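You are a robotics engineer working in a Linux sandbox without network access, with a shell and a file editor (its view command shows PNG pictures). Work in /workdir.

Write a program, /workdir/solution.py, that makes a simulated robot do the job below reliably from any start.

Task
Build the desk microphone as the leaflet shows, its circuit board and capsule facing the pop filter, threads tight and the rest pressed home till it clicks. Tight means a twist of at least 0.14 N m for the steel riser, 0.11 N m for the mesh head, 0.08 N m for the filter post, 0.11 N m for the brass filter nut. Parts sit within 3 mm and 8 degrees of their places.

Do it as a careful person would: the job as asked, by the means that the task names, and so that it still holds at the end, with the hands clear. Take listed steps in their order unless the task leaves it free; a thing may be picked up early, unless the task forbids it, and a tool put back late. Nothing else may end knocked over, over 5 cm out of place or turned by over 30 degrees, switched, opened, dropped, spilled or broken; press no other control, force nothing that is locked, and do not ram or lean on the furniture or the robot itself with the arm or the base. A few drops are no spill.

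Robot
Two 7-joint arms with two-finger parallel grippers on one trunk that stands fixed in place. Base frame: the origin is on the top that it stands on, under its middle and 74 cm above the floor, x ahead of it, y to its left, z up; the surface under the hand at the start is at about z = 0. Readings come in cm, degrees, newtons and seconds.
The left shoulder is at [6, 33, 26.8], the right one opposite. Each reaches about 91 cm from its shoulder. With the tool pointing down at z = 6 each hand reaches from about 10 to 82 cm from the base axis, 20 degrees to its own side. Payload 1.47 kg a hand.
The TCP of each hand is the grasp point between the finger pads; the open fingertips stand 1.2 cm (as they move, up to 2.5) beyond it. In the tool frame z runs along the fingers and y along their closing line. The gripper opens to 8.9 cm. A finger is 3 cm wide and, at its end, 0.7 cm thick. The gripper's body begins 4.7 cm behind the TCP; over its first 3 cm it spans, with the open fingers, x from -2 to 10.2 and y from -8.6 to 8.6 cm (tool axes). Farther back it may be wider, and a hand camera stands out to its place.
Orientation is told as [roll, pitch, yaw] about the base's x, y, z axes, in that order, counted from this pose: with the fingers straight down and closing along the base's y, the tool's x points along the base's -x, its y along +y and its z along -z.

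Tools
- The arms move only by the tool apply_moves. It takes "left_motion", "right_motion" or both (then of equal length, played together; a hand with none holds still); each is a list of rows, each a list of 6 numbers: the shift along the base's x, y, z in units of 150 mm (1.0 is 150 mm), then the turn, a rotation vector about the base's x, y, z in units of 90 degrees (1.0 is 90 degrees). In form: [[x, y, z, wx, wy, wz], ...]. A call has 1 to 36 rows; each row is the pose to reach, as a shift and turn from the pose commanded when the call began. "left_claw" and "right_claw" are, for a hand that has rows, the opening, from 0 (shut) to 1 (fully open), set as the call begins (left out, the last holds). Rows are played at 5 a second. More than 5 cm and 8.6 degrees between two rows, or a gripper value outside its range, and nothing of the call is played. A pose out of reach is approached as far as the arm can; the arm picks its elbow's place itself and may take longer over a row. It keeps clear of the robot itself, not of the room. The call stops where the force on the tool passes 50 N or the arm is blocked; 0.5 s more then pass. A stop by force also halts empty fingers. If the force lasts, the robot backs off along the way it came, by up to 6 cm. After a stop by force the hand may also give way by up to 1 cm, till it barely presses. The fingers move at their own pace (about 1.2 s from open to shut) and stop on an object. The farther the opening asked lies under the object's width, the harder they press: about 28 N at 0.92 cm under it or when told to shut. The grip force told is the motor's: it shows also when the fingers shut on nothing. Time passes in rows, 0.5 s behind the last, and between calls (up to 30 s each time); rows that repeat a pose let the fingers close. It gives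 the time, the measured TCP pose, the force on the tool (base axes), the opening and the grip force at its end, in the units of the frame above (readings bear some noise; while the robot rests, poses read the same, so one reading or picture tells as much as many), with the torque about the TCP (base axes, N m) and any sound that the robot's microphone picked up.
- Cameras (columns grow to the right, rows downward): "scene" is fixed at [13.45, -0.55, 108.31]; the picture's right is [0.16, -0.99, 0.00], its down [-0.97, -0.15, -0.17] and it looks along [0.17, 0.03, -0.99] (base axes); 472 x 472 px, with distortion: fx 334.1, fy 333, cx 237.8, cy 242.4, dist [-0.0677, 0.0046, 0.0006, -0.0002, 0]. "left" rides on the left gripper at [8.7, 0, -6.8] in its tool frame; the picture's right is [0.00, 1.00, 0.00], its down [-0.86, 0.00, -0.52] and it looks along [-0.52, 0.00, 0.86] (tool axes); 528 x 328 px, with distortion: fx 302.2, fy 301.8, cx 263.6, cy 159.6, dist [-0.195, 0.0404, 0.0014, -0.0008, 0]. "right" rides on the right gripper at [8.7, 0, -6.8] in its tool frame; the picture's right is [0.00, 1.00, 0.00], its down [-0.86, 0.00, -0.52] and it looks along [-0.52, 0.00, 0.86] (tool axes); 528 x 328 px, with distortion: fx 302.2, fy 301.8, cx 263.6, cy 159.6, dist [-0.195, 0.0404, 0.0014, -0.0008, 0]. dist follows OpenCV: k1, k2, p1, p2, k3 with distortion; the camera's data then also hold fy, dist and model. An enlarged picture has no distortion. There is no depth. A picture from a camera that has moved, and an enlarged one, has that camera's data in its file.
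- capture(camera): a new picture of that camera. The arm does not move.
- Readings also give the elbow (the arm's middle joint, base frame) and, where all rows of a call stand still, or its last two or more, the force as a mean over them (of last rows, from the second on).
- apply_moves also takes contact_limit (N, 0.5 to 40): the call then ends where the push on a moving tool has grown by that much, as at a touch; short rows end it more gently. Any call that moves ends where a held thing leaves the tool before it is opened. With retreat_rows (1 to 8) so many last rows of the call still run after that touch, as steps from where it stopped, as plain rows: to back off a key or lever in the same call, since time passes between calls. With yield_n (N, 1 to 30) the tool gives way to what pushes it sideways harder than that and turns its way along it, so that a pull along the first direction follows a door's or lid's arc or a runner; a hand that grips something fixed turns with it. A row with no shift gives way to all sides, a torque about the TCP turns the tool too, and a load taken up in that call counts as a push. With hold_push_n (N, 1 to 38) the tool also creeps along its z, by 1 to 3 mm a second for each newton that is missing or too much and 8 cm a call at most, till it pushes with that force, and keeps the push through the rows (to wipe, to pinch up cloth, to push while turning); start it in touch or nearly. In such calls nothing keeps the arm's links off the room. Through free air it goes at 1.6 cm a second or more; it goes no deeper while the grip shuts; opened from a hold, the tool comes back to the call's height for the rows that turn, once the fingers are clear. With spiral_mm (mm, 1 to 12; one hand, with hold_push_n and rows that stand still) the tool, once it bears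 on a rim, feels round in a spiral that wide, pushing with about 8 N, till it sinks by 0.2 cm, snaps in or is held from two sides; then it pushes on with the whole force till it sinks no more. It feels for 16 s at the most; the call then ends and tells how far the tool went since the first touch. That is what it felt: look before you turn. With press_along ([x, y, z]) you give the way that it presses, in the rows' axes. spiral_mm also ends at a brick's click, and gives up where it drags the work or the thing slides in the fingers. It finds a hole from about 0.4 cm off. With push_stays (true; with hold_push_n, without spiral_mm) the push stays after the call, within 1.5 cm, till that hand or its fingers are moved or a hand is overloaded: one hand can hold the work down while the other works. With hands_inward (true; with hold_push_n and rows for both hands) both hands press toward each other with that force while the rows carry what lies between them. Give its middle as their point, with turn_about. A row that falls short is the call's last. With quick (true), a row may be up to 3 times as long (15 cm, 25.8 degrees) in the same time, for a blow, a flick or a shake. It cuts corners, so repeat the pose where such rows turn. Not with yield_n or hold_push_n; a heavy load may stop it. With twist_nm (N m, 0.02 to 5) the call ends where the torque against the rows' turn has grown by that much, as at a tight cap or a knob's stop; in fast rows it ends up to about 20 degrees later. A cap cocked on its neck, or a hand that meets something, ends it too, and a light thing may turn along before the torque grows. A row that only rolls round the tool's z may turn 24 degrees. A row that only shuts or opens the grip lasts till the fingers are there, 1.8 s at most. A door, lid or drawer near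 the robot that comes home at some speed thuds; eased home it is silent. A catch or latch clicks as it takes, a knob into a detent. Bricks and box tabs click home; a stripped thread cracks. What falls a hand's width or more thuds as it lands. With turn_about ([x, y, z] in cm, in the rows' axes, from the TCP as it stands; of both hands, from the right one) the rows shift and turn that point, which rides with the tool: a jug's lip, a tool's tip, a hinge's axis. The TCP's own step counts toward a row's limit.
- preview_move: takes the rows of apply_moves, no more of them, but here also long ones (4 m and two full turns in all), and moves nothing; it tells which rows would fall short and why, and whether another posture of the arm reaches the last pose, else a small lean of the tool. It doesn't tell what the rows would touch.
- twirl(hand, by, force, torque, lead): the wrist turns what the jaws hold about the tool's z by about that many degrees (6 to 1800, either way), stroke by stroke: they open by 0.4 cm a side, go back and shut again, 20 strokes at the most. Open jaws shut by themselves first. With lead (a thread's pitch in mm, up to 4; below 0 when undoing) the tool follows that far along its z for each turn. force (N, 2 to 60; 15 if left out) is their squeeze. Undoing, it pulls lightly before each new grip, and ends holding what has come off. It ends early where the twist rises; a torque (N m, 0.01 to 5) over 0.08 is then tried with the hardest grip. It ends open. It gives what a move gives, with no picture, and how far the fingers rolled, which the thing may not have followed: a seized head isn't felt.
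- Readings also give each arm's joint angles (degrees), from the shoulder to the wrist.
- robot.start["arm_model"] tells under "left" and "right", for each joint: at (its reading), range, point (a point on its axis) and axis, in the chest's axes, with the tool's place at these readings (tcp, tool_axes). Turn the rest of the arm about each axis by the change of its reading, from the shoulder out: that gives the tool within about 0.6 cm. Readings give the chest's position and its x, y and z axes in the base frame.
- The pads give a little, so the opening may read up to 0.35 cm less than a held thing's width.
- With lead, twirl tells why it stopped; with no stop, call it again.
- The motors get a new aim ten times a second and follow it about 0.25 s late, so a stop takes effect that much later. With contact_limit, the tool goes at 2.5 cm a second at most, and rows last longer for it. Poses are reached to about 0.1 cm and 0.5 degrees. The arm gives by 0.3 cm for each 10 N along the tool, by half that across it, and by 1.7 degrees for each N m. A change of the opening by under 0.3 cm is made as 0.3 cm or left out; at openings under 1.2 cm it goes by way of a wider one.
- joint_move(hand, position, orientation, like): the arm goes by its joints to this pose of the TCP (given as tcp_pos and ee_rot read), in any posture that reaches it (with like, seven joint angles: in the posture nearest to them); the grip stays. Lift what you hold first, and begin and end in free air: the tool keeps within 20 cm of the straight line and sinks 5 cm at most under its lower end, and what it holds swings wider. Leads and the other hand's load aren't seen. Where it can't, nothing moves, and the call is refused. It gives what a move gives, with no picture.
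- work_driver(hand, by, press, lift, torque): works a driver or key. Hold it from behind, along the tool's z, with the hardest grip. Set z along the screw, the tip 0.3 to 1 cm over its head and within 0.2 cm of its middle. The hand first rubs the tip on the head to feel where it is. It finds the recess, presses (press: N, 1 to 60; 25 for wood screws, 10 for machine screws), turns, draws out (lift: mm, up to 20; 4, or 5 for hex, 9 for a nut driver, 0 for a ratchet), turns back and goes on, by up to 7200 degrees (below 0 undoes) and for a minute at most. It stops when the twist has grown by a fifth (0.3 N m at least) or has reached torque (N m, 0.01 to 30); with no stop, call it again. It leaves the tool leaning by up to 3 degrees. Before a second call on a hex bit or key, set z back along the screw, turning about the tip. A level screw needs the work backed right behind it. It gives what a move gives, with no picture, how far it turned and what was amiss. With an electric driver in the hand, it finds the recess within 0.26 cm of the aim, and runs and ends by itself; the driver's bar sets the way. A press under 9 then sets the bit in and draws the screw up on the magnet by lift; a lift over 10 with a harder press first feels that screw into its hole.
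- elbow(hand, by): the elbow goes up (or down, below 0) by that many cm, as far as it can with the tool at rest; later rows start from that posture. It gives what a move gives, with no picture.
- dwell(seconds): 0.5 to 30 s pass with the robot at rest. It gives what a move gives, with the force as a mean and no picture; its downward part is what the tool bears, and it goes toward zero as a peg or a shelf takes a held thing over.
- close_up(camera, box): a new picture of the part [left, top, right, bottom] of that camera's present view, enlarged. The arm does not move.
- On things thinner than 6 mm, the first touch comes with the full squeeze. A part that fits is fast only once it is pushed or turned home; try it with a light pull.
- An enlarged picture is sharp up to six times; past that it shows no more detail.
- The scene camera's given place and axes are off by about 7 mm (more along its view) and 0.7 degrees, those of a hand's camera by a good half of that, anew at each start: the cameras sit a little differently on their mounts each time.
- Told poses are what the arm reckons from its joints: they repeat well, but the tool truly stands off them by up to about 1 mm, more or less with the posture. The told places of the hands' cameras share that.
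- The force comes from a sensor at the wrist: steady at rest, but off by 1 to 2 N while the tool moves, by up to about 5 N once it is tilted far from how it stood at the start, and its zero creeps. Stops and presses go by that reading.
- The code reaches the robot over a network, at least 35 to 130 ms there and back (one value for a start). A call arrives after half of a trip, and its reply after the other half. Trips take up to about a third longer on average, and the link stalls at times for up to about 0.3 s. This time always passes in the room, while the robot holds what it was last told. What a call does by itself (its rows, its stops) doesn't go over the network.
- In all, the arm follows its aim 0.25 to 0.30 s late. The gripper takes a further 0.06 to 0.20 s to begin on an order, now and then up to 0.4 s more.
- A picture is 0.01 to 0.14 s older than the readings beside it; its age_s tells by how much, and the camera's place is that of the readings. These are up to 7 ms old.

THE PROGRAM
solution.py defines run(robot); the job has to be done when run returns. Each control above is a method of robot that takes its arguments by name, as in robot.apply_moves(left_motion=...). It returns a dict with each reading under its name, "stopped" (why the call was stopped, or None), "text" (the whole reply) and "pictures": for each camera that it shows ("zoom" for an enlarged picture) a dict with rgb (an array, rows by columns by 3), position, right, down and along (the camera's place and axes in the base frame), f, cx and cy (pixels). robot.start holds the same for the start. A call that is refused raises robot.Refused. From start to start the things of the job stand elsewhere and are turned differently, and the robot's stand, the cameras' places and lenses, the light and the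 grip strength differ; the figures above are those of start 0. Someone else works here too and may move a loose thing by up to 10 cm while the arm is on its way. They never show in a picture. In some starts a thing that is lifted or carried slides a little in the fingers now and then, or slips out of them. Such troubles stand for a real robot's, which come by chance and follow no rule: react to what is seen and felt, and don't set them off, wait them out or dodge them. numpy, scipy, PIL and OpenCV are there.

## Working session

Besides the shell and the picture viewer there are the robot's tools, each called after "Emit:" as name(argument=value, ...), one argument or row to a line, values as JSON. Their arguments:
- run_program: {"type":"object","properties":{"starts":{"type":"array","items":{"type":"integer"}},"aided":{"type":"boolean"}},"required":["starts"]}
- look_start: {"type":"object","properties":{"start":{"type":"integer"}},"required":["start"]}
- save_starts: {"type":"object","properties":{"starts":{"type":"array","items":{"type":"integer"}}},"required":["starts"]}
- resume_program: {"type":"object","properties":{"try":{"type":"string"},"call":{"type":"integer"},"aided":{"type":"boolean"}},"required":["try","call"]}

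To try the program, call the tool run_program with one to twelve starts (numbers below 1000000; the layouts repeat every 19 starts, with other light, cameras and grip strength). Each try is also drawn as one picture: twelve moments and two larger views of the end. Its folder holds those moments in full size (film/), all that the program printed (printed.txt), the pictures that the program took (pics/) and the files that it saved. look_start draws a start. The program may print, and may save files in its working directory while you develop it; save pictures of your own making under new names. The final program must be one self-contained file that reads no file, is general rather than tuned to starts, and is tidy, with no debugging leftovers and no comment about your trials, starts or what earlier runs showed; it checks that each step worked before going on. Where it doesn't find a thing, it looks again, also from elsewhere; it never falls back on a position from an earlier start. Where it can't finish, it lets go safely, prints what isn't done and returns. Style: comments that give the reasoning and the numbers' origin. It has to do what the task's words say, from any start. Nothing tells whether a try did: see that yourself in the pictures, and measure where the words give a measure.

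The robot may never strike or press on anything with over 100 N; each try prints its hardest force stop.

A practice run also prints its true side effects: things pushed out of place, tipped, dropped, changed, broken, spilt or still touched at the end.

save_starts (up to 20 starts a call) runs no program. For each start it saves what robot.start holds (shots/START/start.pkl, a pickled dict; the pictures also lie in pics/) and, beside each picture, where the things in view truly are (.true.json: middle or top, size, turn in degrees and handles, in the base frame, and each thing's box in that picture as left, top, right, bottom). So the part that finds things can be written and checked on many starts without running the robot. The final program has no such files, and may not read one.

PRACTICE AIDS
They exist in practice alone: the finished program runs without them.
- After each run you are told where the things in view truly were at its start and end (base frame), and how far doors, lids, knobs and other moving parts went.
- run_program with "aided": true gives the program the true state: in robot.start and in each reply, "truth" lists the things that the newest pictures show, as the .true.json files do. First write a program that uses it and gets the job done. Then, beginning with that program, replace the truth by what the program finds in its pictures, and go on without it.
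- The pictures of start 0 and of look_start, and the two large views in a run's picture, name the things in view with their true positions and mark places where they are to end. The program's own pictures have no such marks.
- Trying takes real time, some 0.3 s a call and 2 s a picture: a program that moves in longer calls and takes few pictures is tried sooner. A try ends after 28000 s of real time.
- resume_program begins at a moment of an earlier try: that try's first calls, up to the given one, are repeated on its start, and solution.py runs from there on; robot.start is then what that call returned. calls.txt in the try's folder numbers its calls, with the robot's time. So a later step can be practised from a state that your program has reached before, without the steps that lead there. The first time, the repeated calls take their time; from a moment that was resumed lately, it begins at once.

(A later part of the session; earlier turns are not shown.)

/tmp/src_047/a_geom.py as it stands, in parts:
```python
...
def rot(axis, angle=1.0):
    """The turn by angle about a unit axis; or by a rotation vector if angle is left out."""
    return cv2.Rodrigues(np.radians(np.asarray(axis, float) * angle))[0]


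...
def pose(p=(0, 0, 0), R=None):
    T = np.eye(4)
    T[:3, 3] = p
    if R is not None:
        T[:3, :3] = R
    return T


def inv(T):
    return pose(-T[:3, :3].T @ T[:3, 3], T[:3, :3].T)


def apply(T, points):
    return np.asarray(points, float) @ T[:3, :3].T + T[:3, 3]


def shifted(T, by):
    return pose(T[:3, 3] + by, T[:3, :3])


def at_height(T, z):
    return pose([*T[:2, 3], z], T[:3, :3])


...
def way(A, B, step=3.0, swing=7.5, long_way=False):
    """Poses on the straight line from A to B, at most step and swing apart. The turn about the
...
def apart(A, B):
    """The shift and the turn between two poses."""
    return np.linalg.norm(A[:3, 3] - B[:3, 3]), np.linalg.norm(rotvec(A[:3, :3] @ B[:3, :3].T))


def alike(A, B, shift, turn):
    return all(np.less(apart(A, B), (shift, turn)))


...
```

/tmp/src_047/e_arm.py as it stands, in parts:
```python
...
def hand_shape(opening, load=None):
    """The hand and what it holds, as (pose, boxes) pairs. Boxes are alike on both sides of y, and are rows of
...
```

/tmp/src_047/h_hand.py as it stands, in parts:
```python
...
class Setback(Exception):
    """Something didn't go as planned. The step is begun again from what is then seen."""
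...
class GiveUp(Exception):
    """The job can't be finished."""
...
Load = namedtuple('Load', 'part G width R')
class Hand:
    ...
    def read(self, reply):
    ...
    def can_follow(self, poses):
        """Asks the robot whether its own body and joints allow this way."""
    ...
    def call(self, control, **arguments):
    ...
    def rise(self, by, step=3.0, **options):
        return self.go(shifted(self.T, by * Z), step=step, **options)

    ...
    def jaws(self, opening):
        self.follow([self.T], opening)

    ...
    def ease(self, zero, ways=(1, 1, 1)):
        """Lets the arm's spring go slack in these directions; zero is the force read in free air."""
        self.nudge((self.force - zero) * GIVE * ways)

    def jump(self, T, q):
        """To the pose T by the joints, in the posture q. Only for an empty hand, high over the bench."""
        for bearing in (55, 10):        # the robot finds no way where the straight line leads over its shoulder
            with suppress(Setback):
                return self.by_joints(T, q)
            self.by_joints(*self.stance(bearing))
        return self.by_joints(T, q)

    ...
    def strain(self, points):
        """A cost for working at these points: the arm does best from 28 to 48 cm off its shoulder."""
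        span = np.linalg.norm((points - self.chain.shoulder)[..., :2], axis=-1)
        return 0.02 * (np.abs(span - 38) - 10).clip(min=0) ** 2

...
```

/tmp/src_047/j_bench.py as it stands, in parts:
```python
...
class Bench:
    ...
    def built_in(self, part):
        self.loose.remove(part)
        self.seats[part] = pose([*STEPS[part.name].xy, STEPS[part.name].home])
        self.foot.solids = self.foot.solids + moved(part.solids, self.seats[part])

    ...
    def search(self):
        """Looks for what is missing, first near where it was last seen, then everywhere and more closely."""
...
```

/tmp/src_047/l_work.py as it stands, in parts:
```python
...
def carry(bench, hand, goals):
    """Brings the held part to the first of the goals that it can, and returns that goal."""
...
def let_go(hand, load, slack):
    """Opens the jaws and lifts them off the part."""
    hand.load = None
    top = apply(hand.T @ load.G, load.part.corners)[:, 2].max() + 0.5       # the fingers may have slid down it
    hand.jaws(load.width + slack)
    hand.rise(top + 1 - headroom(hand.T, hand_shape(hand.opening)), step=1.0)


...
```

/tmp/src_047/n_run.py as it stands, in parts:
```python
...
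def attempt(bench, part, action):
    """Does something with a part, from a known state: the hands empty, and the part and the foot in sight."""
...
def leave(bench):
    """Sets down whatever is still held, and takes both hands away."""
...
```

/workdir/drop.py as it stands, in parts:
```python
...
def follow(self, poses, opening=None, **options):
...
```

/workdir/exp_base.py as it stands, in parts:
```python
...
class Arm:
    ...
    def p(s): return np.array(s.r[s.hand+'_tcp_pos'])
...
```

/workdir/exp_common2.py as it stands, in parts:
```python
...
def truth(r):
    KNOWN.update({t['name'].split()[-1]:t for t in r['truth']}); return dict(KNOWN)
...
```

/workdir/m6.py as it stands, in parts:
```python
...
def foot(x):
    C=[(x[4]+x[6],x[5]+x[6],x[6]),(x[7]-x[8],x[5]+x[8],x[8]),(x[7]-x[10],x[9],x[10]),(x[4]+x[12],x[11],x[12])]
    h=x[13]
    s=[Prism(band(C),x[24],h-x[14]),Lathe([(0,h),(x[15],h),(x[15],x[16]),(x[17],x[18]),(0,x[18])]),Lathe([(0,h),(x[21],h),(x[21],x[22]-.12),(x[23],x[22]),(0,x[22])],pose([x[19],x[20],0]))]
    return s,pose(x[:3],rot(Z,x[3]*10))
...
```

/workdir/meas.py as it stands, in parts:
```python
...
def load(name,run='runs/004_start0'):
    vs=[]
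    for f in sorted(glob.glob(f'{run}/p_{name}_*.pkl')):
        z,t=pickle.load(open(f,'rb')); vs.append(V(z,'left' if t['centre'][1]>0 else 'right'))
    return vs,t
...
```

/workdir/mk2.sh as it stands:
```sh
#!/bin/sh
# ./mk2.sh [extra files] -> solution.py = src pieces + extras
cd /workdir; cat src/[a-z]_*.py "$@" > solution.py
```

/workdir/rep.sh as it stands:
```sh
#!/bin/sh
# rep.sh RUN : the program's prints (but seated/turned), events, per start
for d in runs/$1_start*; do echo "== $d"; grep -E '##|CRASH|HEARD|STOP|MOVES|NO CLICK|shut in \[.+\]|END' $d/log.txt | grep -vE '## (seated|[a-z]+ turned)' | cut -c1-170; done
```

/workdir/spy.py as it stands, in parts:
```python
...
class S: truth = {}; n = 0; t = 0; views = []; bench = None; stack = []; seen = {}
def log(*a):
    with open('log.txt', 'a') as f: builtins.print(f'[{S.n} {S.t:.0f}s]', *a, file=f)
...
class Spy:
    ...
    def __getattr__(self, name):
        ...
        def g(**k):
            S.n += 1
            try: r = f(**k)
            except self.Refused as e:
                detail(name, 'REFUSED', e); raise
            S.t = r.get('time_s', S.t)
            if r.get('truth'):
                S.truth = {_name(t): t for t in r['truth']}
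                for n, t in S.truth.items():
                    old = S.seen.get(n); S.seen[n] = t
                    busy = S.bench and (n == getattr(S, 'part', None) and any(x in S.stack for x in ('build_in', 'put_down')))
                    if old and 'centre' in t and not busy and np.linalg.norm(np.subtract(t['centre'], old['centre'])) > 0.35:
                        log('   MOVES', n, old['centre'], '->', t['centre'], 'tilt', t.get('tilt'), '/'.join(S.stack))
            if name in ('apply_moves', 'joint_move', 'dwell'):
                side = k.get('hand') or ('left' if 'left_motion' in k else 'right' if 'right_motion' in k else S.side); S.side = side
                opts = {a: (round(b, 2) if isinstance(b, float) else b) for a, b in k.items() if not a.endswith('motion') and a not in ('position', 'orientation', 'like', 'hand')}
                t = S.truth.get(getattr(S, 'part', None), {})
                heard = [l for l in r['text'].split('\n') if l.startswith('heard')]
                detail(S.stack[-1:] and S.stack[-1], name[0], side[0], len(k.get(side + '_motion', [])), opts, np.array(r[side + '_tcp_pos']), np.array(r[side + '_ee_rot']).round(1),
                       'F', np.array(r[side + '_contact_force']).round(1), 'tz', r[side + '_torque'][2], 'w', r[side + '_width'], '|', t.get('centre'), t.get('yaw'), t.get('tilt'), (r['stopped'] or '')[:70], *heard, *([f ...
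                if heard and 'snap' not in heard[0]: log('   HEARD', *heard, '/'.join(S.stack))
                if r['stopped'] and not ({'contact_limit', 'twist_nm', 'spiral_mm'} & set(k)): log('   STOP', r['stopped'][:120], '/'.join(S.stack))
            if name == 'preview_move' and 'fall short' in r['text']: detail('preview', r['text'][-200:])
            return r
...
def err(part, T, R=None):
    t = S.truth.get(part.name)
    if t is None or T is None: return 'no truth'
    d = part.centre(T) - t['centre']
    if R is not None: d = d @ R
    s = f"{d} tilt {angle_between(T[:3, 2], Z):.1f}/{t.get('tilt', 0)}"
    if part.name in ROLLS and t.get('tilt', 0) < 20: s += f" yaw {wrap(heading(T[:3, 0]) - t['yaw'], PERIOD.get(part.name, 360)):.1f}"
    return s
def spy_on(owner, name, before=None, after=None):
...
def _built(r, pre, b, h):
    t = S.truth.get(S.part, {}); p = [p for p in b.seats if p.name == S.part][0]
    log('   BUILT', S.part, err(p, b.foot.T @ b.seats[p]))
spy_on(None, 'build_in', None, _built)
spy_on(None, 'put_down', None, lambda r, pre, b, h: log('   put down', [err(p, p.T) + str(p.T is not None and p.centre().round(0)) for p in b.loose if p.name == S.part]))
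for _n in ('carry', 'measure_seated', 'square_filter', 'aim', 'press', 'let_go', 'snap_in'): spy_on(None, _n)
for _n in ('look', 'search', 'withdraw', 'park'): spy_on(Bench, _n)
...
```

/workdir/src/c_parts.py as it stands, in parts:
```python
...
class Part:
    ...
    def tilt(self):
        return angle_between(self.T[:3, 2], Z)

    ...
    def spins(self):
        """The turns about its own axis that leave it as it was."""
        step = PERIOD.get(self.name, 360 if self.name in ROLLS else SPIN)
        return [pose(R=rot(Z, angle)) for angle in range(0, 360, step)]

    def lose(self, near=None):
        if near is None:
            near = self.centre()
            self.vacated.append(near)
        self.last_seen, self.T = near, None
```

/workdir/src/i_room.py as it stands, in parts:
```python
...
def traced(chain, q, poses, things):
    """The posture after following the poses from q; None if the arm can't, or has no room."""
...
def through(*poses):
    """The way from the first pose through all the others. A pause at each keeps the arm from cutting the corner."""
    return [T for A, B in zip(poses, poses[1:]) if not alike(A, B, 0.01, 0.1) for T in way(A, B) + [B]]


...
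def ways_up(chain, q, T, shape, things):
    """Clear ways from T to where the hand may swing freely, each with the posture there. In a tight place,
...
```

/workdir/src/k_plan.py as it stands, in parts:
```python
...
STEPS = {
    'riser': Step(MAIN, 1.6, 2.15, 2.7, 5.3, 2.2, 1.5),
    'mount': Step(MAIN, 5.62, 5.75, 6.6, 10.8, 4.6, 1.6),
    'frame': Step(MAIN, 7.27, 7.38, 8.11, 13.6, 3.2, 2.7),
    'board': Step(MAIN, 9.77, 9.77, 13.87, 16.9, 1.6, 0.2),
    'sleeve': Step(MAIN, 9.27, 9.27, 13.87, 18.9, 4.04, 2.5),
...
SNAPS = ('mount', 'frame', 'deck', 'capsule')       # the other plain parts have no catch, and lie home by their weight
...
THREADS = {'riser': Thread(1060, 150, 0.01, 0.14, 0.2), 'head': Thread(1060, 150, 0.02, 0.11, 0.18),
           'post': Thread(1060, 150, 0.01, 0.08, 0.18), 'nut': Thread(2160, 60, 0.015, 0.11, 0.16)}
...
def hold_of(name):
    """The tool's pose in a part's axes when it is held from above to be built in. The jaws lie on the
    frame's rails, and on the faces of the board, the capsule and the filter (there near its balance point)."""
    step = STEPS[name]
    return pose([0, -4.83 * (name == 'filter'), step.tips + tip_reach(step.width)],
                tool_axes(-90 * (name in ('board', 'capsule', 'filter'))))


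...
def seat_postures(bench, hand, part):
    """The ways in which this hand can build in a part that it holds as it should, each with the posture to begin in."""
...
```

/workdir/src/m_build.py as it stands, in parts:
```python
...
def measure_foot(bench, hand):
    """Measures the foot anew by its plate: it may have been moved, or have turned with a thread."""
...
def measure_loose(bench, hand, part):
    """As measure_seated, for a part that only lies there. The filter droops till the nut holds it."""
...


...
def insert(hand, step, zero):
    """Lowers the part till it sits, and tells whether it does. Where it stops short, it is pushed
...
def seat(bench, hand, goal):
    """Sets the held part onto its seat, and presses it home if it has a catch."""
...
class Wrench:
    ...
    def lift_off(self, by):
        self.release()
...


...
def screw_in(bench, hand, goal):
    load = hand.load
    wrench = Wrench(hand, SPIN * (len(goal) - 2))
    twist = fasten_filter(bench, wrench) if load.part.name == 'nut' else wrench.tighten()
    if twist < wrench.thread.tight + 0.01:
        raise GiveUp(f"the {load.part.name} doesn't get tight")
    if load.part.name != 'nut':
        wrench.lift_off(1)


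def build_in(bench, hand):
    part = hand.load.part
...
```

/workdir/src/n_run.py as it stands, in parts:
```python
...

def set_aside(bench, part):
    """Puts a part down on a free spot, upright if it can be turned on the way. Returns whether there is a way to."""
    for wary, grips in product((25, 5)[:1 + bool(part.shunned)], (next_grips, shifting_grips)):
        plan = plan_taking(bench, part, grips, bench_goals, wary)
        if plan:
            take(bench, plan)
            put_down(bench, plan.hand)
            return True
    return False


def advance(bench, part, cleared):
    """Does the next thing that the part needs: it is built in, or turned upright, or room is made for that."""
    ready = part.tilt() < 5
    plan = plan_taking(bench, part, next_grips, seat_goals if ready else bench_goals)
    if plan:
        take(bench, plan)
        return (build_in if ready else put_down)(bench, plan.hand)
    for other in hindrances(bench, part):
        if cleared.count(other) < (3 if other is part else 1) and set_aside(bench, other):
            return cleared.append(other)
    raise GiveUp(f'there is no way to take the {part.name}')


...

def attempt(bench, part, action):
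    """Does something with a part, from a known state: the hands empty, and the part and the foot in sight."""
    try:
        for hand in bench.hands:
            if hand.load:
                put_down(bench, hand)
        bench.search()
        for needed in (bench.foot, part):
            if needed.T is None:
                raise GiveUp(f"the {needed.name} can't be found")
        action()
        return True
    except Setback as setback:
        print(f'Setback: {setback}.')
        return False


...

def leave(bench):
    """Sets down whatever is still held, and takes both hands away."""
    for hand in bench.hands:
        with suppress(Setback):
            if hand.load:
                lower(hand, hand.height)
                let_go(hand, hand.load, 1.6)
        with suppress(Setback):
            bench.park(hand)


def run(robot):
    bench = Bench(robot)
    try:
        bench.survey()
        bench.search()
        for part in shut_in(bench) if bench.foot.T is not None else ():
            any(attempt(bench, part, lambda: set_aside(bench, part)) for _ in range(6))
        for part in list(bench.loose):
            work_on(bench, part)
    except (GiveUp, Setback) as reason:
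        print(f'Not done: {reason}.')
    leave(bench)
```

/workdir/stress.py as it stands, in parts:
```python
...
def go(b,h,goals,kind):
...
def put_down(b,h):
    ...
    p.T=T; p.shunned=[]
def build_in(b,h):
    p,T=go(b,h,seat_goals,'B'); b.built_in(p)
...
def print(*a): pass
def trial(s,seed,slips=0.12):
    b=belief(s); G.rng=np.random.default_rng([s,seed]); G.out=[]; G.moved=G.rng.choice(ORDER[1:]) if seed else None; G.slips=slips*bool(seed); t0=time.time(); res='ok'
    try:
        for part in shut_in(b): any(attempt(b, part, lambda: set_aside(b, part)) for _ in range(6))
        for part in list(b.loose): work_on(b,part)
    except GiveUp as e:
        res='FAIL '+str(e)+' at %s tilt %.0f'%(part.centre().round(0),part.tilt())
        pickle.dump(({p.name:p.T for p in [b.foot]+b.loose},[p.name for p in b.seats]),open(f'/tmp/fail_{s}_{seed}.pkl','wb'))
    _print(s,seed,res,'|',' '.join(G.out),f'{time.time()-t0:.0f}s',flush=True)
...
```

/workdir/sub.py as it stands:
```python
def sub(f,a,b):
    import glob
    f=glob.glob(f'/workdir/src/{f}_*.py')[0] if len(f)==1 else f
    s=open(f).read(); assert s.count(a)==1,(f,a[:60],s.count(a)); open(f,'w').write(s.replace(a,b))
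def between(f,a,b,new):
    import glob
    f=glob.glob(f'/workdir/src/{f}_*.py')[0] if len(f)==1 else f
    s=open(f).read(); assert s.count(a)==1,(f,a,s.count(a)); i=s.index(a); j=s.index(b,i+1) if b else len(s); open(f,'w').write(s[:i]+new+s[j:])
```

```bash
cd /workdir && cat > /tmp/e.py <<'E'
from sub import *
sub('m','''    if twist < wrench.thread.tight + 0.01:
        raise GiveUp(f"the {load.part.name} doesn't get tight")
    if load.part.name != 'nut':
        wrench.lift_off(1)
''','''    if load.part.name != 'nut':
        wrench.lift_off(1)
    if twist < wrench.thread.tight + 0.01:
        raise Setback(f"the {load.part.name} hasn't got tight")
''')
between('m','''def build_in(''',None,'''def make_fast(bench, hand, goal):
    """Finishes with a part that is held on its seat."""
    part = hand.load.part
    part.lose(hand.T[:3, 3])        # unless it proves to be built in
    if part.name in THREADS:
        screw_in(bench, hand, goal)
    else:
        let_go(hand, hand.load, 1.0)
        if part.name not in SNAPS and measure_loose(bench, hand, part) is None:
            raise Setback(f"the {part.name} hasn't stayed on its seat")
    bench.built_in(part)


def build_in(bench, hand):
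    goal = carry(bench, hand, seat_goals)
    seat(bench, hand, goal)
    make_fast(bench, hand, goal)


def go_over_seat(bench, part):
    """Brings an empty hand over a part's seat. Returns the hand and its way to build the part in, if there is one."""
    step = STEPS[part.name]
    for hand in sorted(bench.hands, key=lambda hand: hand.strain(bench.foot.T[:3, 3])):
        things = bench.things(hand)
        for goal, q in islice(seat_postures(bench, hand, part), 12):
            eye = shifted(goal[1], Z * (step.rim - step.home + part.height - step.tips + 1))    # it may sit on the rim
            q = traced(hand.chain, q, way(goal[0], eye), things)
            higher = q is not None and next(ways_up(hand.chain, q, eye, hand_shape(step.width + 1.0), things), None)
            if higher:
                bench.ready(hand)
                hand.jump(higher[0][-1], higher[1])
                descent = higher[0][-2::-1] + [eye, eye]
                if hand.can_follow(descent + goal[1:]):
                    hand.follow(descent, step.width + 1.0)
                    return hand, goal
    return None, None


def take_on_seat(bench, hand, part):
    """Takes hold of a part if it is seen and felt on its seat, and tells whether it is."""
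    measure_foot(bench, hand)
    step, eye, hold, turn = STEPS[part.name], hand.T, hold_of(part.name), measure_loose(bench, hand, part)
    if turn is None:
        return False
    T = min((bench.foot.T @ pose([*step.xy, step.sits], rot(Z, turn)) @ spin for spin in part.spins()),
            key=lambda T: apart(T @ hold, eye)[1])
    hand.go(at_height(T @ hold, hand.height))
    if not hand.go(T @ hold, step=0.5, contact_limit=5) or alike(hand.T, T @ hold, 0.3, 3):
        hand.jaws(0)
    if abs(hand.opening - step.width) > 0.3:
        hand.jaws(step.width + 1.0)
        hand.go(at_height(hand.T, eye[2, 3]), step=1.0)
        return False
    part.T, hand.load = T, Load(part, inv(hold), hand.opening, T[:3, :3])
    return True


def resume_on_seat(bench, part):
    """A part that got away over its seat may be on it, and is then built in from there. Returns whether it was."""
    if bench.foot.T is None or part.last_seen is None or \\
            np.linalg.norm(apply(inv(bench.foot.T), part.last_seen)[:2] - STEPS[part.name].xy) > 7:
        return False
    hand, goal = go_over_seat(bench, part)
    if not hand or not take_on_seat(bench, hand, part):
        return False
    zero = hand.force
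    if hand.rise(1.0, step=0.12, contact_limit=5):      # it has caught already; the foot weighs over twice that
        hand.ease(zero)
    else:
        hand.rise(goal[0][2, 3] - hand.height, step=0.5)
        hand.go(goal[0])
        seat(bench, hand, goal)
    make_fast(bench, hand, goal)
    return True


''')
sub('n','''def set_aside(bench, part):
    """Puts a part down on a free spot, upright if it can be turned on the way. Returns whether there is a way to."""
''','''def locate(bench, part):
    bench.search()
    for needed in (bench.foot, part):
        if needed.T is None:
            raise GiveUp(f"the {needed.name} can't be found")


def set_aside(bench, part):
    """Puts a part down on a free spot, upright if it can be turned on the way. Returns whether there is a way to."""
    locate(bench, part)
''')
sub('n','''    ready = part.tilt() < 5
''','''    if part.T is None and resume_on_seat(bench, part):
        return None
    locate(bench, part)
    ready = part.tilt() < 5
''')
between('n','''def attempt(''','''def leave(''','''def attempt(bench, action, *arguments):
    """Does something, beginning with both hands empty. Returns whether it went through."""
    try:
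        for hand in bench.hands:
            if hand.load:
                put_down(bench, hand)
        action(bench, *arguments)
        return True
    except Setback as setback:
        print(f'Setback: {setback}.')
        return False


def work_on(bench, part):
    cleared = []
    for _ in range(20):
        attempt(bench, advance, part, cleared)
        if part in bench.seats:
            return
    raise GiveUp(f'the {part.name} could not be built in')


''')
sub('n','''any(attempt(bench, part, lambda: set_aside(bench, part)) for _ in range(6))''','''any(attempt(bench, set_aside, part) for _ in range(6))''')
sub('stress.py','''any(attempt(b, part, lambda: set_aside(b, part)) for _ in range(6))''','''any(attempt(b, set_aside, part) for _ in range(6))''')
sub('spy.py','''spy_on(None, 'build_in', None, _built)''','''spy_on(None, 'make_fast', None, lambda r, pre, b, h, g: _built(r, pre, b, h))
spy_on(None, 'build_in')
spy_on(None, 'take_on_seat', lambda b, h, p: setattr(S, 'part', p.name), lambda r, pre, b, h, p: log('   ON SEAT', p.name, r, S.truth.get(p.name, {}).get('centre')))''')
sub('spy.py','''for x in ('build_in', 'put_down')''','''for x in ('build_in', 'put_down', 'resume_on_seat')''')
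sub('spy.py','''for _n in ('carry', ''','''for _n in ('resume_on_seat', 'carry', ''')
sub('rep.sh','''##|CRASH''','''##|ON SEAT|LANDED|CRASH''')
E
python3 -c "import sys; sys.path.insert(0,'.'); exec(open('/tmp/e.py').read())"; ./mk2.sh spy.py drop.py; python3 -c "import solution"; (OMP_NUM_THREADS=1 timeout 560 python3 stress.py 11 > /tmp/st11.txt 2>&1 &  OMP_NUM_THREADS=1 timeout 560 python3 stress.py 12 > /tmp/st12.txt 2>&1; wait); cat /tmp/st1[12].txt | awk '{print $1,$2,$3,$NF}' | tr '\n' ';'; grep -h -E 'FAIL|Error|NOCARRY|NOTRACE' /tmp/st1[12].txt | cut -c1-400
```

```text
0 11 ok 14s;1 11 ok 18s;2 11 ok 21s;3 11 ok 12s;4 11 ok 11s;5 11 ok 13s;6 11 ok 26s;7 11 ok 18s;8 11 ok 18s;9 11 ok 34s;10 11 ok 21s;11 11 ok 39s;12 11 ok 13s;13 11 ok 21s;14 11 ok 34s;15 11 ok 15s;16 11 ok 10s;17 11 ok 11s;18 11 ok 22s;0 12 ok 11s;1 12 ok 23s;2 12 ok 30s;3 12 ok 12s;4 12 ok 36s;5 12 ok 13s;6 12 ok 27s;7 12 ok 15s;8 12 ok 22s;9 12 ok 20s;10 12 ok 19s;11 12 ok 41s;12 12 ok 14s;13 12 ok 21s;14 12 ok 23s;15 12 ok 12s;16 12 ok 12s;17 12 ok 11s;18 12 FAIL 22s;3 11 ok | ris:Tr (drop 0) ris:Br mou:Bl fra:Tr fra:Br boa:Bl sle:Bl (moved) dec:Bl cap:Tl cap:Bl rin:Sl rin:Bl hea:Sr NOTRACE hea:Tr hea:Br (drop 0) hea:Bl pos:Br fil:Bl nut:Bl 12s
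11 11 ok | ris:Tr ris:Br mou:Bl fra:Tl fra:Bl boa:Bl sle:Bl dec:Br (moved) cap:Tl cap:Bl rin:Br (drop 0) rin:Bl hea:Sr NOTRACE hea:Tr hea:Br pos:Bl fil:Sl fil:Bl nut:Bl (drop 0) nut:Bl 39s
3 12 ok | ris:Tr ris:Br mou:Bl fra:Tr fra:Br boa:Bl (moved) sle:Bl dec:Br cap:Tl cap:Bl rin:Sl rin:Bl hea:Sr NOTRACE hea:Tr hea:Br pos:Br fil:Bl nut:Bl 12s
11 12 ok | ris:Tr ris:Br mou:Bl fra:Tl (drop 90) fra:Tl fra:Bl boa:Bl sle:Bl dec:Br cap:Tl cap:Bl rin:Br hea:Sr NOTRACE hea:Tr hea:Br pos:Bl fil:Sl fil:Bl (drop 97) fil:Sl fil:Tr (drop 97) fil:Tr fil:Bl (moved) nut:Bl 41s
18 12 FAIL there is no way to take the capsule at [11. -1.  2.] tilt 180 | hea:Tl ris:Tl (drop 90) ris:Sl ris:Tl ris:Br mou:Bl (drop 0) mou:Sr mou:Br fra:Tl fra:Bl boa:Bl sle:Bl (moved) dec:Br cap:Tl cap:Bl (drop 180) pos:Sl nut:Sl 22s
```

```bash
cd /workdir && cat > dropseat.py <<'E'

# ---------------- fault injection (development only): every part is let fall once, right over its seat ----------------
class D: count = {}
_aim = aim
def aim(bench, hand, step, goal):
    load = hand.load; name = load.part.name
    if name not in D.count:
        D.count[name] = 1
        measure_foot(bench, hand)
        hand.go(shifted(hand.T, Z * min(0, step.rim + 1.0 - step.sight)))
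        hand.load = None
        log('DROP', name, 'over seat')
        hand.jaws(load.width + 1.5)
        hand.call('dwell', seconds=2.0)
        hand.rise(4); hand.jaws(0)
        load.part.lose(hand.T[:3, 3])
        D.last = name
        t, f = S.seen.get(name), S.seen.get('foot')
        raise Setback(f'the {name} slipped out of the fingers')
    return _aim(bench, hand, step, goal)
def _landed(r, pre, b):
    name = getattr(D, 'last', None); D.last = None
    t, f = S.seen.get(name), S.seen.get('foot')
    if t and f:
        R = rot(Z, f['yaw']); p = next((p for p in b.loose if p.name == name), None)
        log('LANDED', name, t['centre'], 'tilt', t.get('tilt'), 'foot frame', ((np.array(t['centre']) - np.multiply(f['centre'], [1, 1, 0])) @ R + [1.9, 1, 0]).round(1), 'belief', p and p.T is not None and err(p, p.T))
spy_on(Bench, 'search', None, _landed)
spy_on(None, 'take_on_seat', None, lambda r, pre, b, h, p: r and _landed(r, pre, b))
spy_on(Bench, 'look_on_plate')
E
./mk2.sh spy.py dropseat.py; python3 -c "import solution"
```

```text
(no output)
```

Emit:
run_program(
  starts=[38,41,43,44,46,49],
  aided=true,
)

```text
start 38: the program ran to its end; ended at 1951 s after 1197 calls; force stops 0; side effects: none; picture: runs/048_start38/film.png
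truly, at the start (base frame, cm): cast microphone foot middle [40.1, 6.7, 1.4], turned 8.0 degrees; circuit board middle [22.9, 11.4, 2.0], turned -117.0 degrees; blue body sleeve middle [34.0, 32.1, 2.5], turned -63.0 degrees; red trim ring middle [11.4, -12.9, 0.3], turned 95.0 degrees; pop filter middle [39.6, -26.0, 3.9], turned 148.0 degrees; steel riser middle [20.9, 6.2, 1.1], turned 6.0 degrees; shock mount middle [35.5, 41.6, 1.3], turned 99.0 degrees; microphone frame middle [18.6, -2.4, 2.0], turned 58.0 degrees; copper capsule deck middle [27.2, -18.5, 1.4], turned -92.0 degrees; gold capsule middle [52.7, -20.6, 0.7], turned -24.0 degrees; mesh head middle [49.5, -9.1, 2.1], turned 176.0 degrees; filter post middle [57.5, -6.2, 7.2], turned -81.0 degrees; brass filter nut middle [35.0, -5.5, 0.7], turned -67.0 degrees; leaflet middle [65.6, 23.6, 13.3], turned -84.0 degrees
truly, at the end (base frame, cm): cast microphone foot middle [40.1, 6.7, 1.4], turned 8.0 degrees; blue body sleeve middle [38.4, 5.5, 11.8], turned -51.0 degrees; red trim ring middle [38.4, 5.4, 14.9], turned 98.0 degrees; pop filter middle [45.9, 8.1, 17.7], turned 8.0 degrees; steel riser middle [38.3, 5.4, 4.1], turned 143.0 degrees; shock mount middle [38.3, 5.4, 6.9], turned 106.0 degrees; microphone frame middle [38.3, 5.4, 10.6], turned -172.0 degrees; copper capsule deck middle [38.3, 5.4, 15.3], turned -83.0 degrees; mesh head middle [38.3, 5.4, 17.9], turned -90.0 degrees; filter post middle [45.3, 12.0, 8.8], turned 12.0 degrees; brass filter nut middle [45.3, 12.0, 15.6], turned -89.0 degrees
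truly, parts that move: solder station heat knob turns from 0 (shut) to 270 (open) degrees: 0 at the start, 0 to 0 on the way, 0 at the end

start 41: the program ran to its end; ended at 1845 s after 1077 calls; force stops 0; side effects: none; picture: runs/048_start41/film.png
truly, at the start (base frame, cm): cast microphone foot middle [36.4, 3.0, 1.4], turned 11.0 degrees; circuit board middle [46.6, 22.0, 2.0], turned 3.0 degrees; blue body sleeve middle [40.7, 40.5, 2.5], turned 154.0 degrees; red trim ring middle [8.7, -5.5, 0.3], turned 137.0 degrees; pop filter middle [38.7, -19.4, 3.9], turned 115.0 degrees; steel riser middle [18.8, 11.3, 1.1], turned 11.0 degrees; shock mount middle [34.9, 29.5, 1.3], turned -44.0 degrees; microphone frame middle [20.8, -2.8, 2.0], turned 64.0 degrees; copper capsule deck middle [53.5, -4.2, 1.4], turned 50.0 degrees; gold capsule middle [39.6, -27.6, 0.7], turned 169.0 degrees; mesh head middle [61.8, -4.2, 2.1], turned 28.0 degrees; filter post middle [45.3, -9.3, 7.2], turned -94.0 degrees; brass filter nut middle [29.3, -10.9, 0.7], turned -114.0 degrees; leaflet middle [63.3, 29.1, 13.3], turned -96.0 degrees; solder station heat knob middle [63.0, -44.1, 2.8], turned to 0.0 degrees (shut 0.0, open 270.0); solder station middle [70.2, -50.2, 6.8], turned -100.0 degrees
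truly, at the end (base frame, cm): cast microphone foot middle [36.4, 3.0, 1.4], turned 11.0 degrees; blue body sleeve middle [34.7, 1.7, 11.8], turned 169.0 degrees; red trim ring middle [34.8, 1.7, 14.9], turned -169.0 degrees; pop filter middle [42.2, 4.8, 17.7], turned 11.0 degrees; steel riser middle [34.7, 1.7, 4.1], turned 9.0 degrees; shock mount middle [34.7, 1.7, 6.9], turned -32.0 degrees; microphone frame middle [34.7, 1.7, 10.6], turned 11.0 degrees; copper capsule deck middle [34.7, 1.7, 15.3], turned 56.0 degrees; mesh head middle [34.7, 1.7, 17.9], turned 81.0 degrees; filter post middle [41.4, 8.6, 8.8], turned -96.0 degrees; brass filter nut middle [41.4, 8.6, 15.6], turned -150.0 degrees
truly, parts that move: solder station heat knob turns from 0 (shut) to 270 (open) degrees: 0 at the start, 0 to 0 on the way, 0 at the end

start 43: the program ran to its end; ended at 2044 s after 1198 calls; force stops 0; side effects: none; picture: runs/048_start43/film.png
truly, at the start (base frame, cm): cast microphone foot middle [34.8, -1.1, 1.4], turned -88.0 degrees; circuit board middle [34.1, 21.0, 2.0], turned -62.0 degrees; blue body sleeve middle [21.2, 2.8, 2.5], turned 126.0 degrees; red trim ring middle [47.8, -2.2, 0.3], turned 153.0 degrees; pop filter middle [55.9, -16.3, 3.9], turned 141.0 degrees; steel riser middle [28.8, -14.8, 1.1], turned 154.0 degrees; shock mount middle [33.8, 31.0, 1.3], turned 74.0 degrees; microphone frame middle [44.3, -14.8, 2.0], turned 107.0 degrees; copper capsule deck middle [29.1, -36.4, 1.4], turned 9.0 degrees; gold capsule middle [42.5, -28.5, 0.7], turned -38.0 degrees; mesh head middle [56.2, -28.4, 2.1], turned -153.0 degrees; filter post middle [47.8, -22.1, 7.2], turned -103.0 degrees; brass filter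 nut middle [30.2, -24.7, 0.7], turned 72.0 degrees; leaflet middle [65.2, 18.3, 13.3], turned -96.0 degrees; solder station heat knob middle [63.0, -54.1, 2.8], turned to 0.0 degrees (shut 0.0, open 270.0)
truly, at the end (base frame, cm): cast microphone foot middle [34.8, -1.1, 1.4], turned -88.0 degrees; blue body sleeve middle [33.8, 0.8, 11.8], turned 44.0 degrees; red trim ring middle [33.7, 0.8, 14.9], turned -33.0 degrees; pop filter middle [35.8, -7.2, 17.7], turned -86.0 degrees; steel riser middle [33.8, 0.8, 4.1], turned 102.0 degrees; shock mount middle [33.8, 0.8, 6.9], turned -13.0 degrees; microphone frame middle [33.8, 0.8, 10.6], turned 92.0 degrees; copper capsule deck middle [33.8, 0.8, 15.3], turned -78.0 degrees; mesh head middle [33.8, 0.8, 17.9], turned 84.0 degrees; filter post middle [39.7, -6.8, 8.8], turned -107.0 degrees; brass filter nut middle [39.7, -6.8, 15.6], turned 158.0 degrees
truly, parts that move: solder station heat knob turns from 0 (shut) to 270 (open) degrees: 0 at the start, 0 to 0 on the way, 0 at the end

start 44: the program ran to its end; ended at 801 s after 437 calls; force stops 0; side effects: none; picture: runs/048_start44/film.png
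truly, at the start (base frame, cm): cast microphone foot middle [18.4, 7.6, 1.4], turned -161.0 degrees; circuit board middle [24.2, 21.8, 2.0], turned 67.0 degrees; blue body sleeve middle [28.7, 30.6, 2.5], turned 63.0 degrees; red trim ring middle [46.9, -9.2, 0.3], turned 116.0 degrees; pop filter middle [43.1, -39.6, 3.9], turned 118.0 degrees; steel riser middle [39.1, 9.4, 1.1], turned -175.0 degrees; shock mount middle [39.0, 22.3, 1.3], turned -25.0 degrees; microphone frame middle [9.8, -13.9, 2.0], turned -14.0 degrees; copper capsule deck middle [19.4, -8.5, 1.4], turned -56.0 degrees; gold capsule middle [37.4, -19.2, 0.7], turned -87.0 degrees; mesh head middle [35.9, -7.0, 2.1], turned 104.0 degrees; filter post middle [30.1, -14.9, 7.2], turned -100.0 degrees; brass filter nut middle [26.1, -40.5, 0.7], turned 115.0 degrees; solder station heat knob middle [53.0, -49.1, 2.8], turned to 0.0 degrees (shut 0.0, open 270.0); solder station middle [60.2, -55.2, 6.8], turned -100.0 degrees; leaflet middle [57.3, 23.0, 13.3], turned -88.0 degrees
truly, at the end (base frame, cm): cast microphone foot middle [18.4, 7.6, 1.4], turned -161.0 degrees; circuit board middle [38.0, 6.0, 2.0], turned 67.0 degrees; blue body sleeve middle [28.7, 30.6, 2.5], turned 63.0 degrees; red trim ring middle [46.9, -9.2, 0.3], turned 116.0 degrees; pop filter middle [43.1, -39.6, 3.9], turned 118.0 degrees; steel riser middle [19.9, 9.1, 4.1], turned -52.0 degrees; shock mount middle [19.9, 9.1, 6.9], turned 174.0 degrees; microphone frame middle [20.7, 9.4, 11.0], turned 18.0 degrees; copper capsule deck middle [23.0, -15.0, 1.4], turned 43.0 degrees; gold capsule middle [37.4, -19.2, 0.7], turned -76.0 degrees; mesh head middle [31.9, -29.7, 2.8], turned -76.0 degrees; filter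 post middle [53.2, -24.0, 7.2], turned 139.0 degrees; brass filter nut middle [26.1, -40.5, 0.7], turned 115.0 degrees
truly, parts that move: solder station heat knob turns from 0 (shut) to 270 (open) degrees: 0 at the start, 0 to 0 on the way, 0 at the end

start 46: the program ran to its end; ended at 2018 s after 1198 calls; force stops 0; side effects: none; picture: runs/048_start46/film.png
truly, at the start (base frame, cm): cast microphone foot middle [36.5, 10.7, 1.4], turned -107.0 degrees; circuit board middle [50.3, 44.7, 2.0], turned 59.0 degrees; blue body sleeve middle [35.1, 25.7, 2.5], turned -94.0 degrees; red trim ring middle [25.1, 26.5, 0.3], turned 70.0 degrees; pop filter middle [61.4, -11.4, 3.9], turned -34.0 degrees; steel riser middle [45.2, 37.8, 1.1], turned 2.0 degrees; shock mount middle [49.3, 53.7, 1.3], turned 77.0 degrees; microphone frame middle [43.3, 29.1, 2.0], turned 177.0 degrees; copper capsule deck middle [49.8, 4.5, 1.4], turned -177.0 degrees; gold capsule middle [53.7, -19.7, 0.7], turned 62.0 degrees; mesh head middle [34.8, -2.7, 2.1], turned -2.0 degrees; filter post middle [51.2, -1.6, 7.2], turned -67.0 degrees; brass filter nut middle [24.3, 6.1, 0.7], turned 103.0 degrees; leaflet middle [67.3, 30.7, 13.3], turned -88.0 degrees; solder station heat knob middle [63.0, -34.1, 2.8], turned to 0.0 degrees (shut 0.0, open 270.0)
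truly, at the end (base frame, cm): cast microphone foot middle [36.5, 10.7, 1.4], turned -107.0 degrees; circuit board middle [35.7, 12.9, 15.2], turned -107.0 degrees; blue body sleeve middle [35.1, 25.7, 2.5], turned -94.0 degrees; red trim ring middle [25.1, 26.5, 0.3], turned 70.0 degrees; pop filter middle [61.4, -11.4, 3.9], turned -34.0 degrees; steel riser middle [36.1, 12.8, 4.1], turned 86.0 degrees; shock mount middle [36.1, 12.8, 6.9], turned -28.0 degrees; microphone frame middle [36.1, 12.8, 10.6], turned 72.0 degrees; copper capsule deck middle [49.8, 4.5, 1.4], turned -177.0 degrees; gold capsule middle [53.7, -19.7, 0.7], turned 62.0 degrees; mesh head middle [34.8, -2.7, 2.1], turned -2.0 degrees; filter post middle [51.2, -1.6, 7.2], turned -67.0 degrees; brass filter nut middle [24.3, 6.1, 0.7], turned 103.0 degrees
truly, parts that move: solder station heat knob turns from 0 (shut) to 270 (open) degrees: 0 at the start, 0 to 0 on the way, 0 at the end

start 49: the program ran to its end; ended at 744 s after 422 calls; force stops 0; side effects: none; picture: runs/048_start49/film.png
truly, at the start (base frame, cm): cast microphone foot middle [17.1, 9.2, 1.4], turned 160.0 degrees; circuit board middle [44.0, 16.5, 2.0], turned -58.0 degrees; blue body sleeve middle [39.5, 32.4, 2.5], turned -42.0 degrees; red trim ring middle [36.6, -8.8, 0.3], turned 145.0 degrees; pop filter middle [10.4, -20.5, 3.9], turned -160.0 degrees; steel riser middle [31.6, 26.8, 1.1], turned -151.0 degrees; shock mount middle [21.5, -9.5, 1.3], turned 135.0 degrees; microphone frame middle [47.3, 5.3, 2.0], turned 74.0 degrees; copper capsule deck middle [34.5, 0.6, 1.4], turned -24.0 degrees; gold capsule middle [36.4, -33.1, 0.7], turned 172.0 degrees; mesh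 head middle [55.9, -16.0, 2.1], turned -14.0 degrees; filter post middle [42.8, -16.6, 7.2], turned -124.0 degrees; brass filter nut middle [29.8, -20.0, 0.7], turned 11.0 degrees; leaflet middle [67.2, 14.4, 13.3], turned -89.0 degrees; solder station heat knob middle [63.0, -54.1, 2.8], turned to 0.0 degrees (shut 0.0, open 270.0)
truly, at the end (base frame, cm): cast microphone foot middle [17.1, 9.2, 1.4], turned 160.0 degrees; circuit board middle [18.9, 9.6, 11.8], turned -36.0 degrees; blue body sleeve middle [39.5, 32.4, 2.5], turned -42.0 degrees; red trim ring middle [36.6, -8.8, 0.3], turned 145.0 degrees; pop filter middle [10.4, -20.5, 3.9], turned -160.0 degrees; steel riser middle [19.2, 9.4, 4.1], turned 57.0 degrees; shock mount middle [19.2, 9.4, 6.9], turned -63.0 degrees; microphone frame middle [19.2, 9.4, 10.6], turned 160.0 degrees; copper capsule deck middle [34.5, 0.6, 1.4], turned -24.0 degrees; gold capsule middle [36.4, -33.1, 0.7], turned 172.0 degrees; mesh head middle [55.9, -16.0, 2.1], turned -14.0 degrees; filter post middle [42.8, -16.6, 7.2], turned -124.0 degrees; brass filter nut middle [29.8, -20.0, 0.7], turned 11.0 degrees
truly, parts that move: solder station heat knob turns from 0 (shut) to 270 (open) degrees: 0 at the start, 0 to 0 on the way, 0 at the end
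```

```bash
cd /workdir; for s in 38 41 43; do echo == $s; grep -E 'ON SEAT|LANDED|## [SN]|CRASH|STOP|FINAL' runs/048_start$s/log.txt | grep -v 'slipped out' | sed -E 's/foot frame/ff/; s/belief.*//' | grep -vE 'ON SEAT \w+ True' | grep -vE 'ff \[ ?-?0\.[01]? +-?0\.[01]? |ff \[ ?7\.[789] +5\.' | cut -c1-330; done; for s in 44 46 49; do echo == $s; grep -E 'ON SEAT|LANDED|##|CRASH|STOP|TAKE|identify' runs/048_start$s/log.txt | tail -14 | cut -c1-190; done; grep -h -B1 'ON SEAT' runs/048_*/log.txt | grep -v '^--' | paste - - | awk '{print $5,$6,$12}' | sort | awk '{a[$1]=a[$1]" "$2 substr($3,1,1)} END{for(k in a) print k,a[k]}'
```

```text
== 38
[59 92s]    STOP stopped in row 10 (left hand): the held thing left the tool; the commanded pose is now the measured one put_down/carry
[419 676s]    STOP stopped in row 5 (left hand): the held thing left the tool; the commanded pose is now the measured one build_in/carry
[536 866s]    ON SEAT capsule False [31.8, 28.7, 0.7]
[547 884s] LANDED capsule [31.8, 28.7, 0.7] tilt 99 ff [-3.3 23.9  0.7] 
[889 1484s] LANDED filter [45.9, 7.6, 17.1] tilt 10 ff [ 7.8  1.1 17.1] 
[1197 1950s] FINAL riser [-0.1 -0.  -0. ] t0; mount [-0.1 -0.   0. ] t0; frame [-0.1 -0.   0. ] t0 y0; board [0. 0. 0.] t0 y0; sleeve [0. 0. 0.] t0; deck [-0.1 -0.   0. ] t0; capsule [-0.1 -0.   0. ] t0 y0; ring [ 0.  -0.1  0. ] t0; head [-0.1 -0.  -0. ] t0; post [-0.  -0.1  0. ] t0; filter [ 0.  -0.1  0.1] t0 y0; nut [-0.  -0.1
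== 41
[812 1416s] LANDED filter [42.1, 4.2, 17.0] tilt 11 ff [ 7.7  1.1 17. ] 
[1077 1844s] FINAL riser [-0.  0. -0.] t0; mount [-0.  0.  0.] t0; frame [-0.  0.  0.] t0 y0; board [ 0.1 -0.1  0. ] t0 y0; sleeve [-0.  0.  0.] t0; deck [-0.  0.  0.] t0; capsule [-0.  0.  0.] t0 y0; ring [0.1 0.  0. ] t0; head [-0.  0. -0.] t0; post [ 0.1 -0.1  0. ] t0; filter [ 0.1 -0.   0.1] t0 y0; nut [ 0.1 -0.1  0. ] t0
== 43
[390 675s] ## Setback: the jaws missed the deck.
[570 967s] ## Setback: the ring doesn't sit in the fingers as it should.
[818 1445s] LANDED filter [35.2, -7.0, 17.1] tilt 11 ff [ 7.8  1.2 17.1] 
[867 1530s]    ON SEAT nut False [24.7, -41.6, 1.0]
[874 1543s] LANDED nut [24.7, -41.6, 1.0] tilt 90 ff [ 42.  -10.5   1. ] 
[886 1562s] ## Setback: the jaws missed the nut.
[1198 2044s] FINAL riser [-0.   0.1 -0. ] t0; mount [-0.   0.1  0. ] t0; frame [-0.   0.1  0. ] t0 y0; board [-0.   0.1  0. ] t0 y0; sleeve [-0.   0.1  0. ] t0; deck [-0.   0.1  0. ] t0; capsule [-0.   0.1  0. ] t0 y0; ring [-0. -0.  0.] t0; head [-0.   0.1 -0. ] t0; post [-0.   0.1  0. ] t0; filter [0.2 0.1 0.1] t0 y2; nut [-0.
== 44
[339 616s]    identify [18.  8.] None
[342 621s]    identify [21. 71.] None
[343 621s]    identify [46. 56.] None
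[344 621s]    identify [18.  8.] None
[348 632s]    identify [ 7. 44.] None
[349 632s]    identify [48.  9.] None
[350 632s]    identify [50. 45.] frame 0.67 [28.71 33.54 -9.05] tilt 90.0/27
[350 632s] LANDED frame [20.7, 9.4, 11.0] tilt 27 foot frame [-0.9  0.  11. ] belief [28.71 33.54 -9.05] tilt 90.0/27
[350 632s] TAKE board right next_grips at [24.  21.6  2.7] yaw -22 lean 0 w 1.60/3.40
[368 667s] TAKE post right next_grips at [ 30.  -14.8  12.4] yaw -140 lean 0 w 1.35/3.15
[389 705s] TAKE deck left next_grips at [19.3 -8.4  3.3] yaw -250 lean 0 w 3.28/5.08
[397 717s]    identify [18. 20.] None
[411 746s] TAKE head right next_grips at [35.7 -6.7  2.9] yaw -76 lean 24 w 4.06/5.86
[434 794s] ## Not done: there is no way to take the frame.
== 46
[1173 1979s]    identify [ 71. -30.] None
[1174 1979s]    identify [ 53. -55.] None
[1175 1979s]    identify [20. 31.] None
[1176 1979s]    identify [60. 10.] None
[1177 1979s]    identify [36. 11.] None
[1180 1986s]    identify [ 48. -56.] None
[1181 1986s]    identify [ 63. -33.] None
[1182 1986s]    identify [36. 11.] None
[1186 1995s]    identify [ 6. 18.] None
[1192 2008s]    identify [68. 11.] None
[1193 2008s]    identify [36. 11.] None
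[1196 2014s]    identify [  5. -16.] None
[1197 2014s]    identify [ 4. -8.] None
[1197 2014s] ## Not done: the board can't be found.
== 49
[395 701s]    identify [54. 69.] None
[398 706s]    identify [23. 69.] None
[401 710s]    identify [49. 57.] None
[402 710s]    identify [35. 66.] None
[403 710s]    identify [17.  9.] None
[407 719s]    identify [1. 7.] None
[408 719s]    identify [60. -1.] None
[411 725s]    identify [ 70. -52.] None
[412 725s]    identify [59. -6.] None
[413 725s]    identify [17.  9.] None
[416 731s]    identify [17.  9.] None
[419 733s]    identify [59. -7.] None
[421 740s] LANDED board [18.9, 9.6, 11.8] tilt 0 foot frame [ 0.3  0.  11.8] belief False
[421 740s] ## Not done: the board can't be found.
capsule  0.06F 0.49T 0.58T
nut  0.07F 0.43T 0.46T
board  0.05F 0.06F 0.07F 0.09F 0.21F 0.5T 0.52T 0.54T
ring  0.32T 0.64T 0.69T
frame  0.12F 0.46T 0.5T 0.53T 0.54T 0.58T
riser  0.03F 0.56T 0.6T 0.6T 0.6T 0.63T
deck  0.61T 0.63T 0.64T
filter  0.54T 0.63T 0.71T
post  0.45T 0.46T 0.53T
mount  0.35T 0.53T 0.58T 0.6T 0.61T 0.68T
head  0.43T 0.46T 0.48T
sleeve  0.67T 0.69T 0.72T
```

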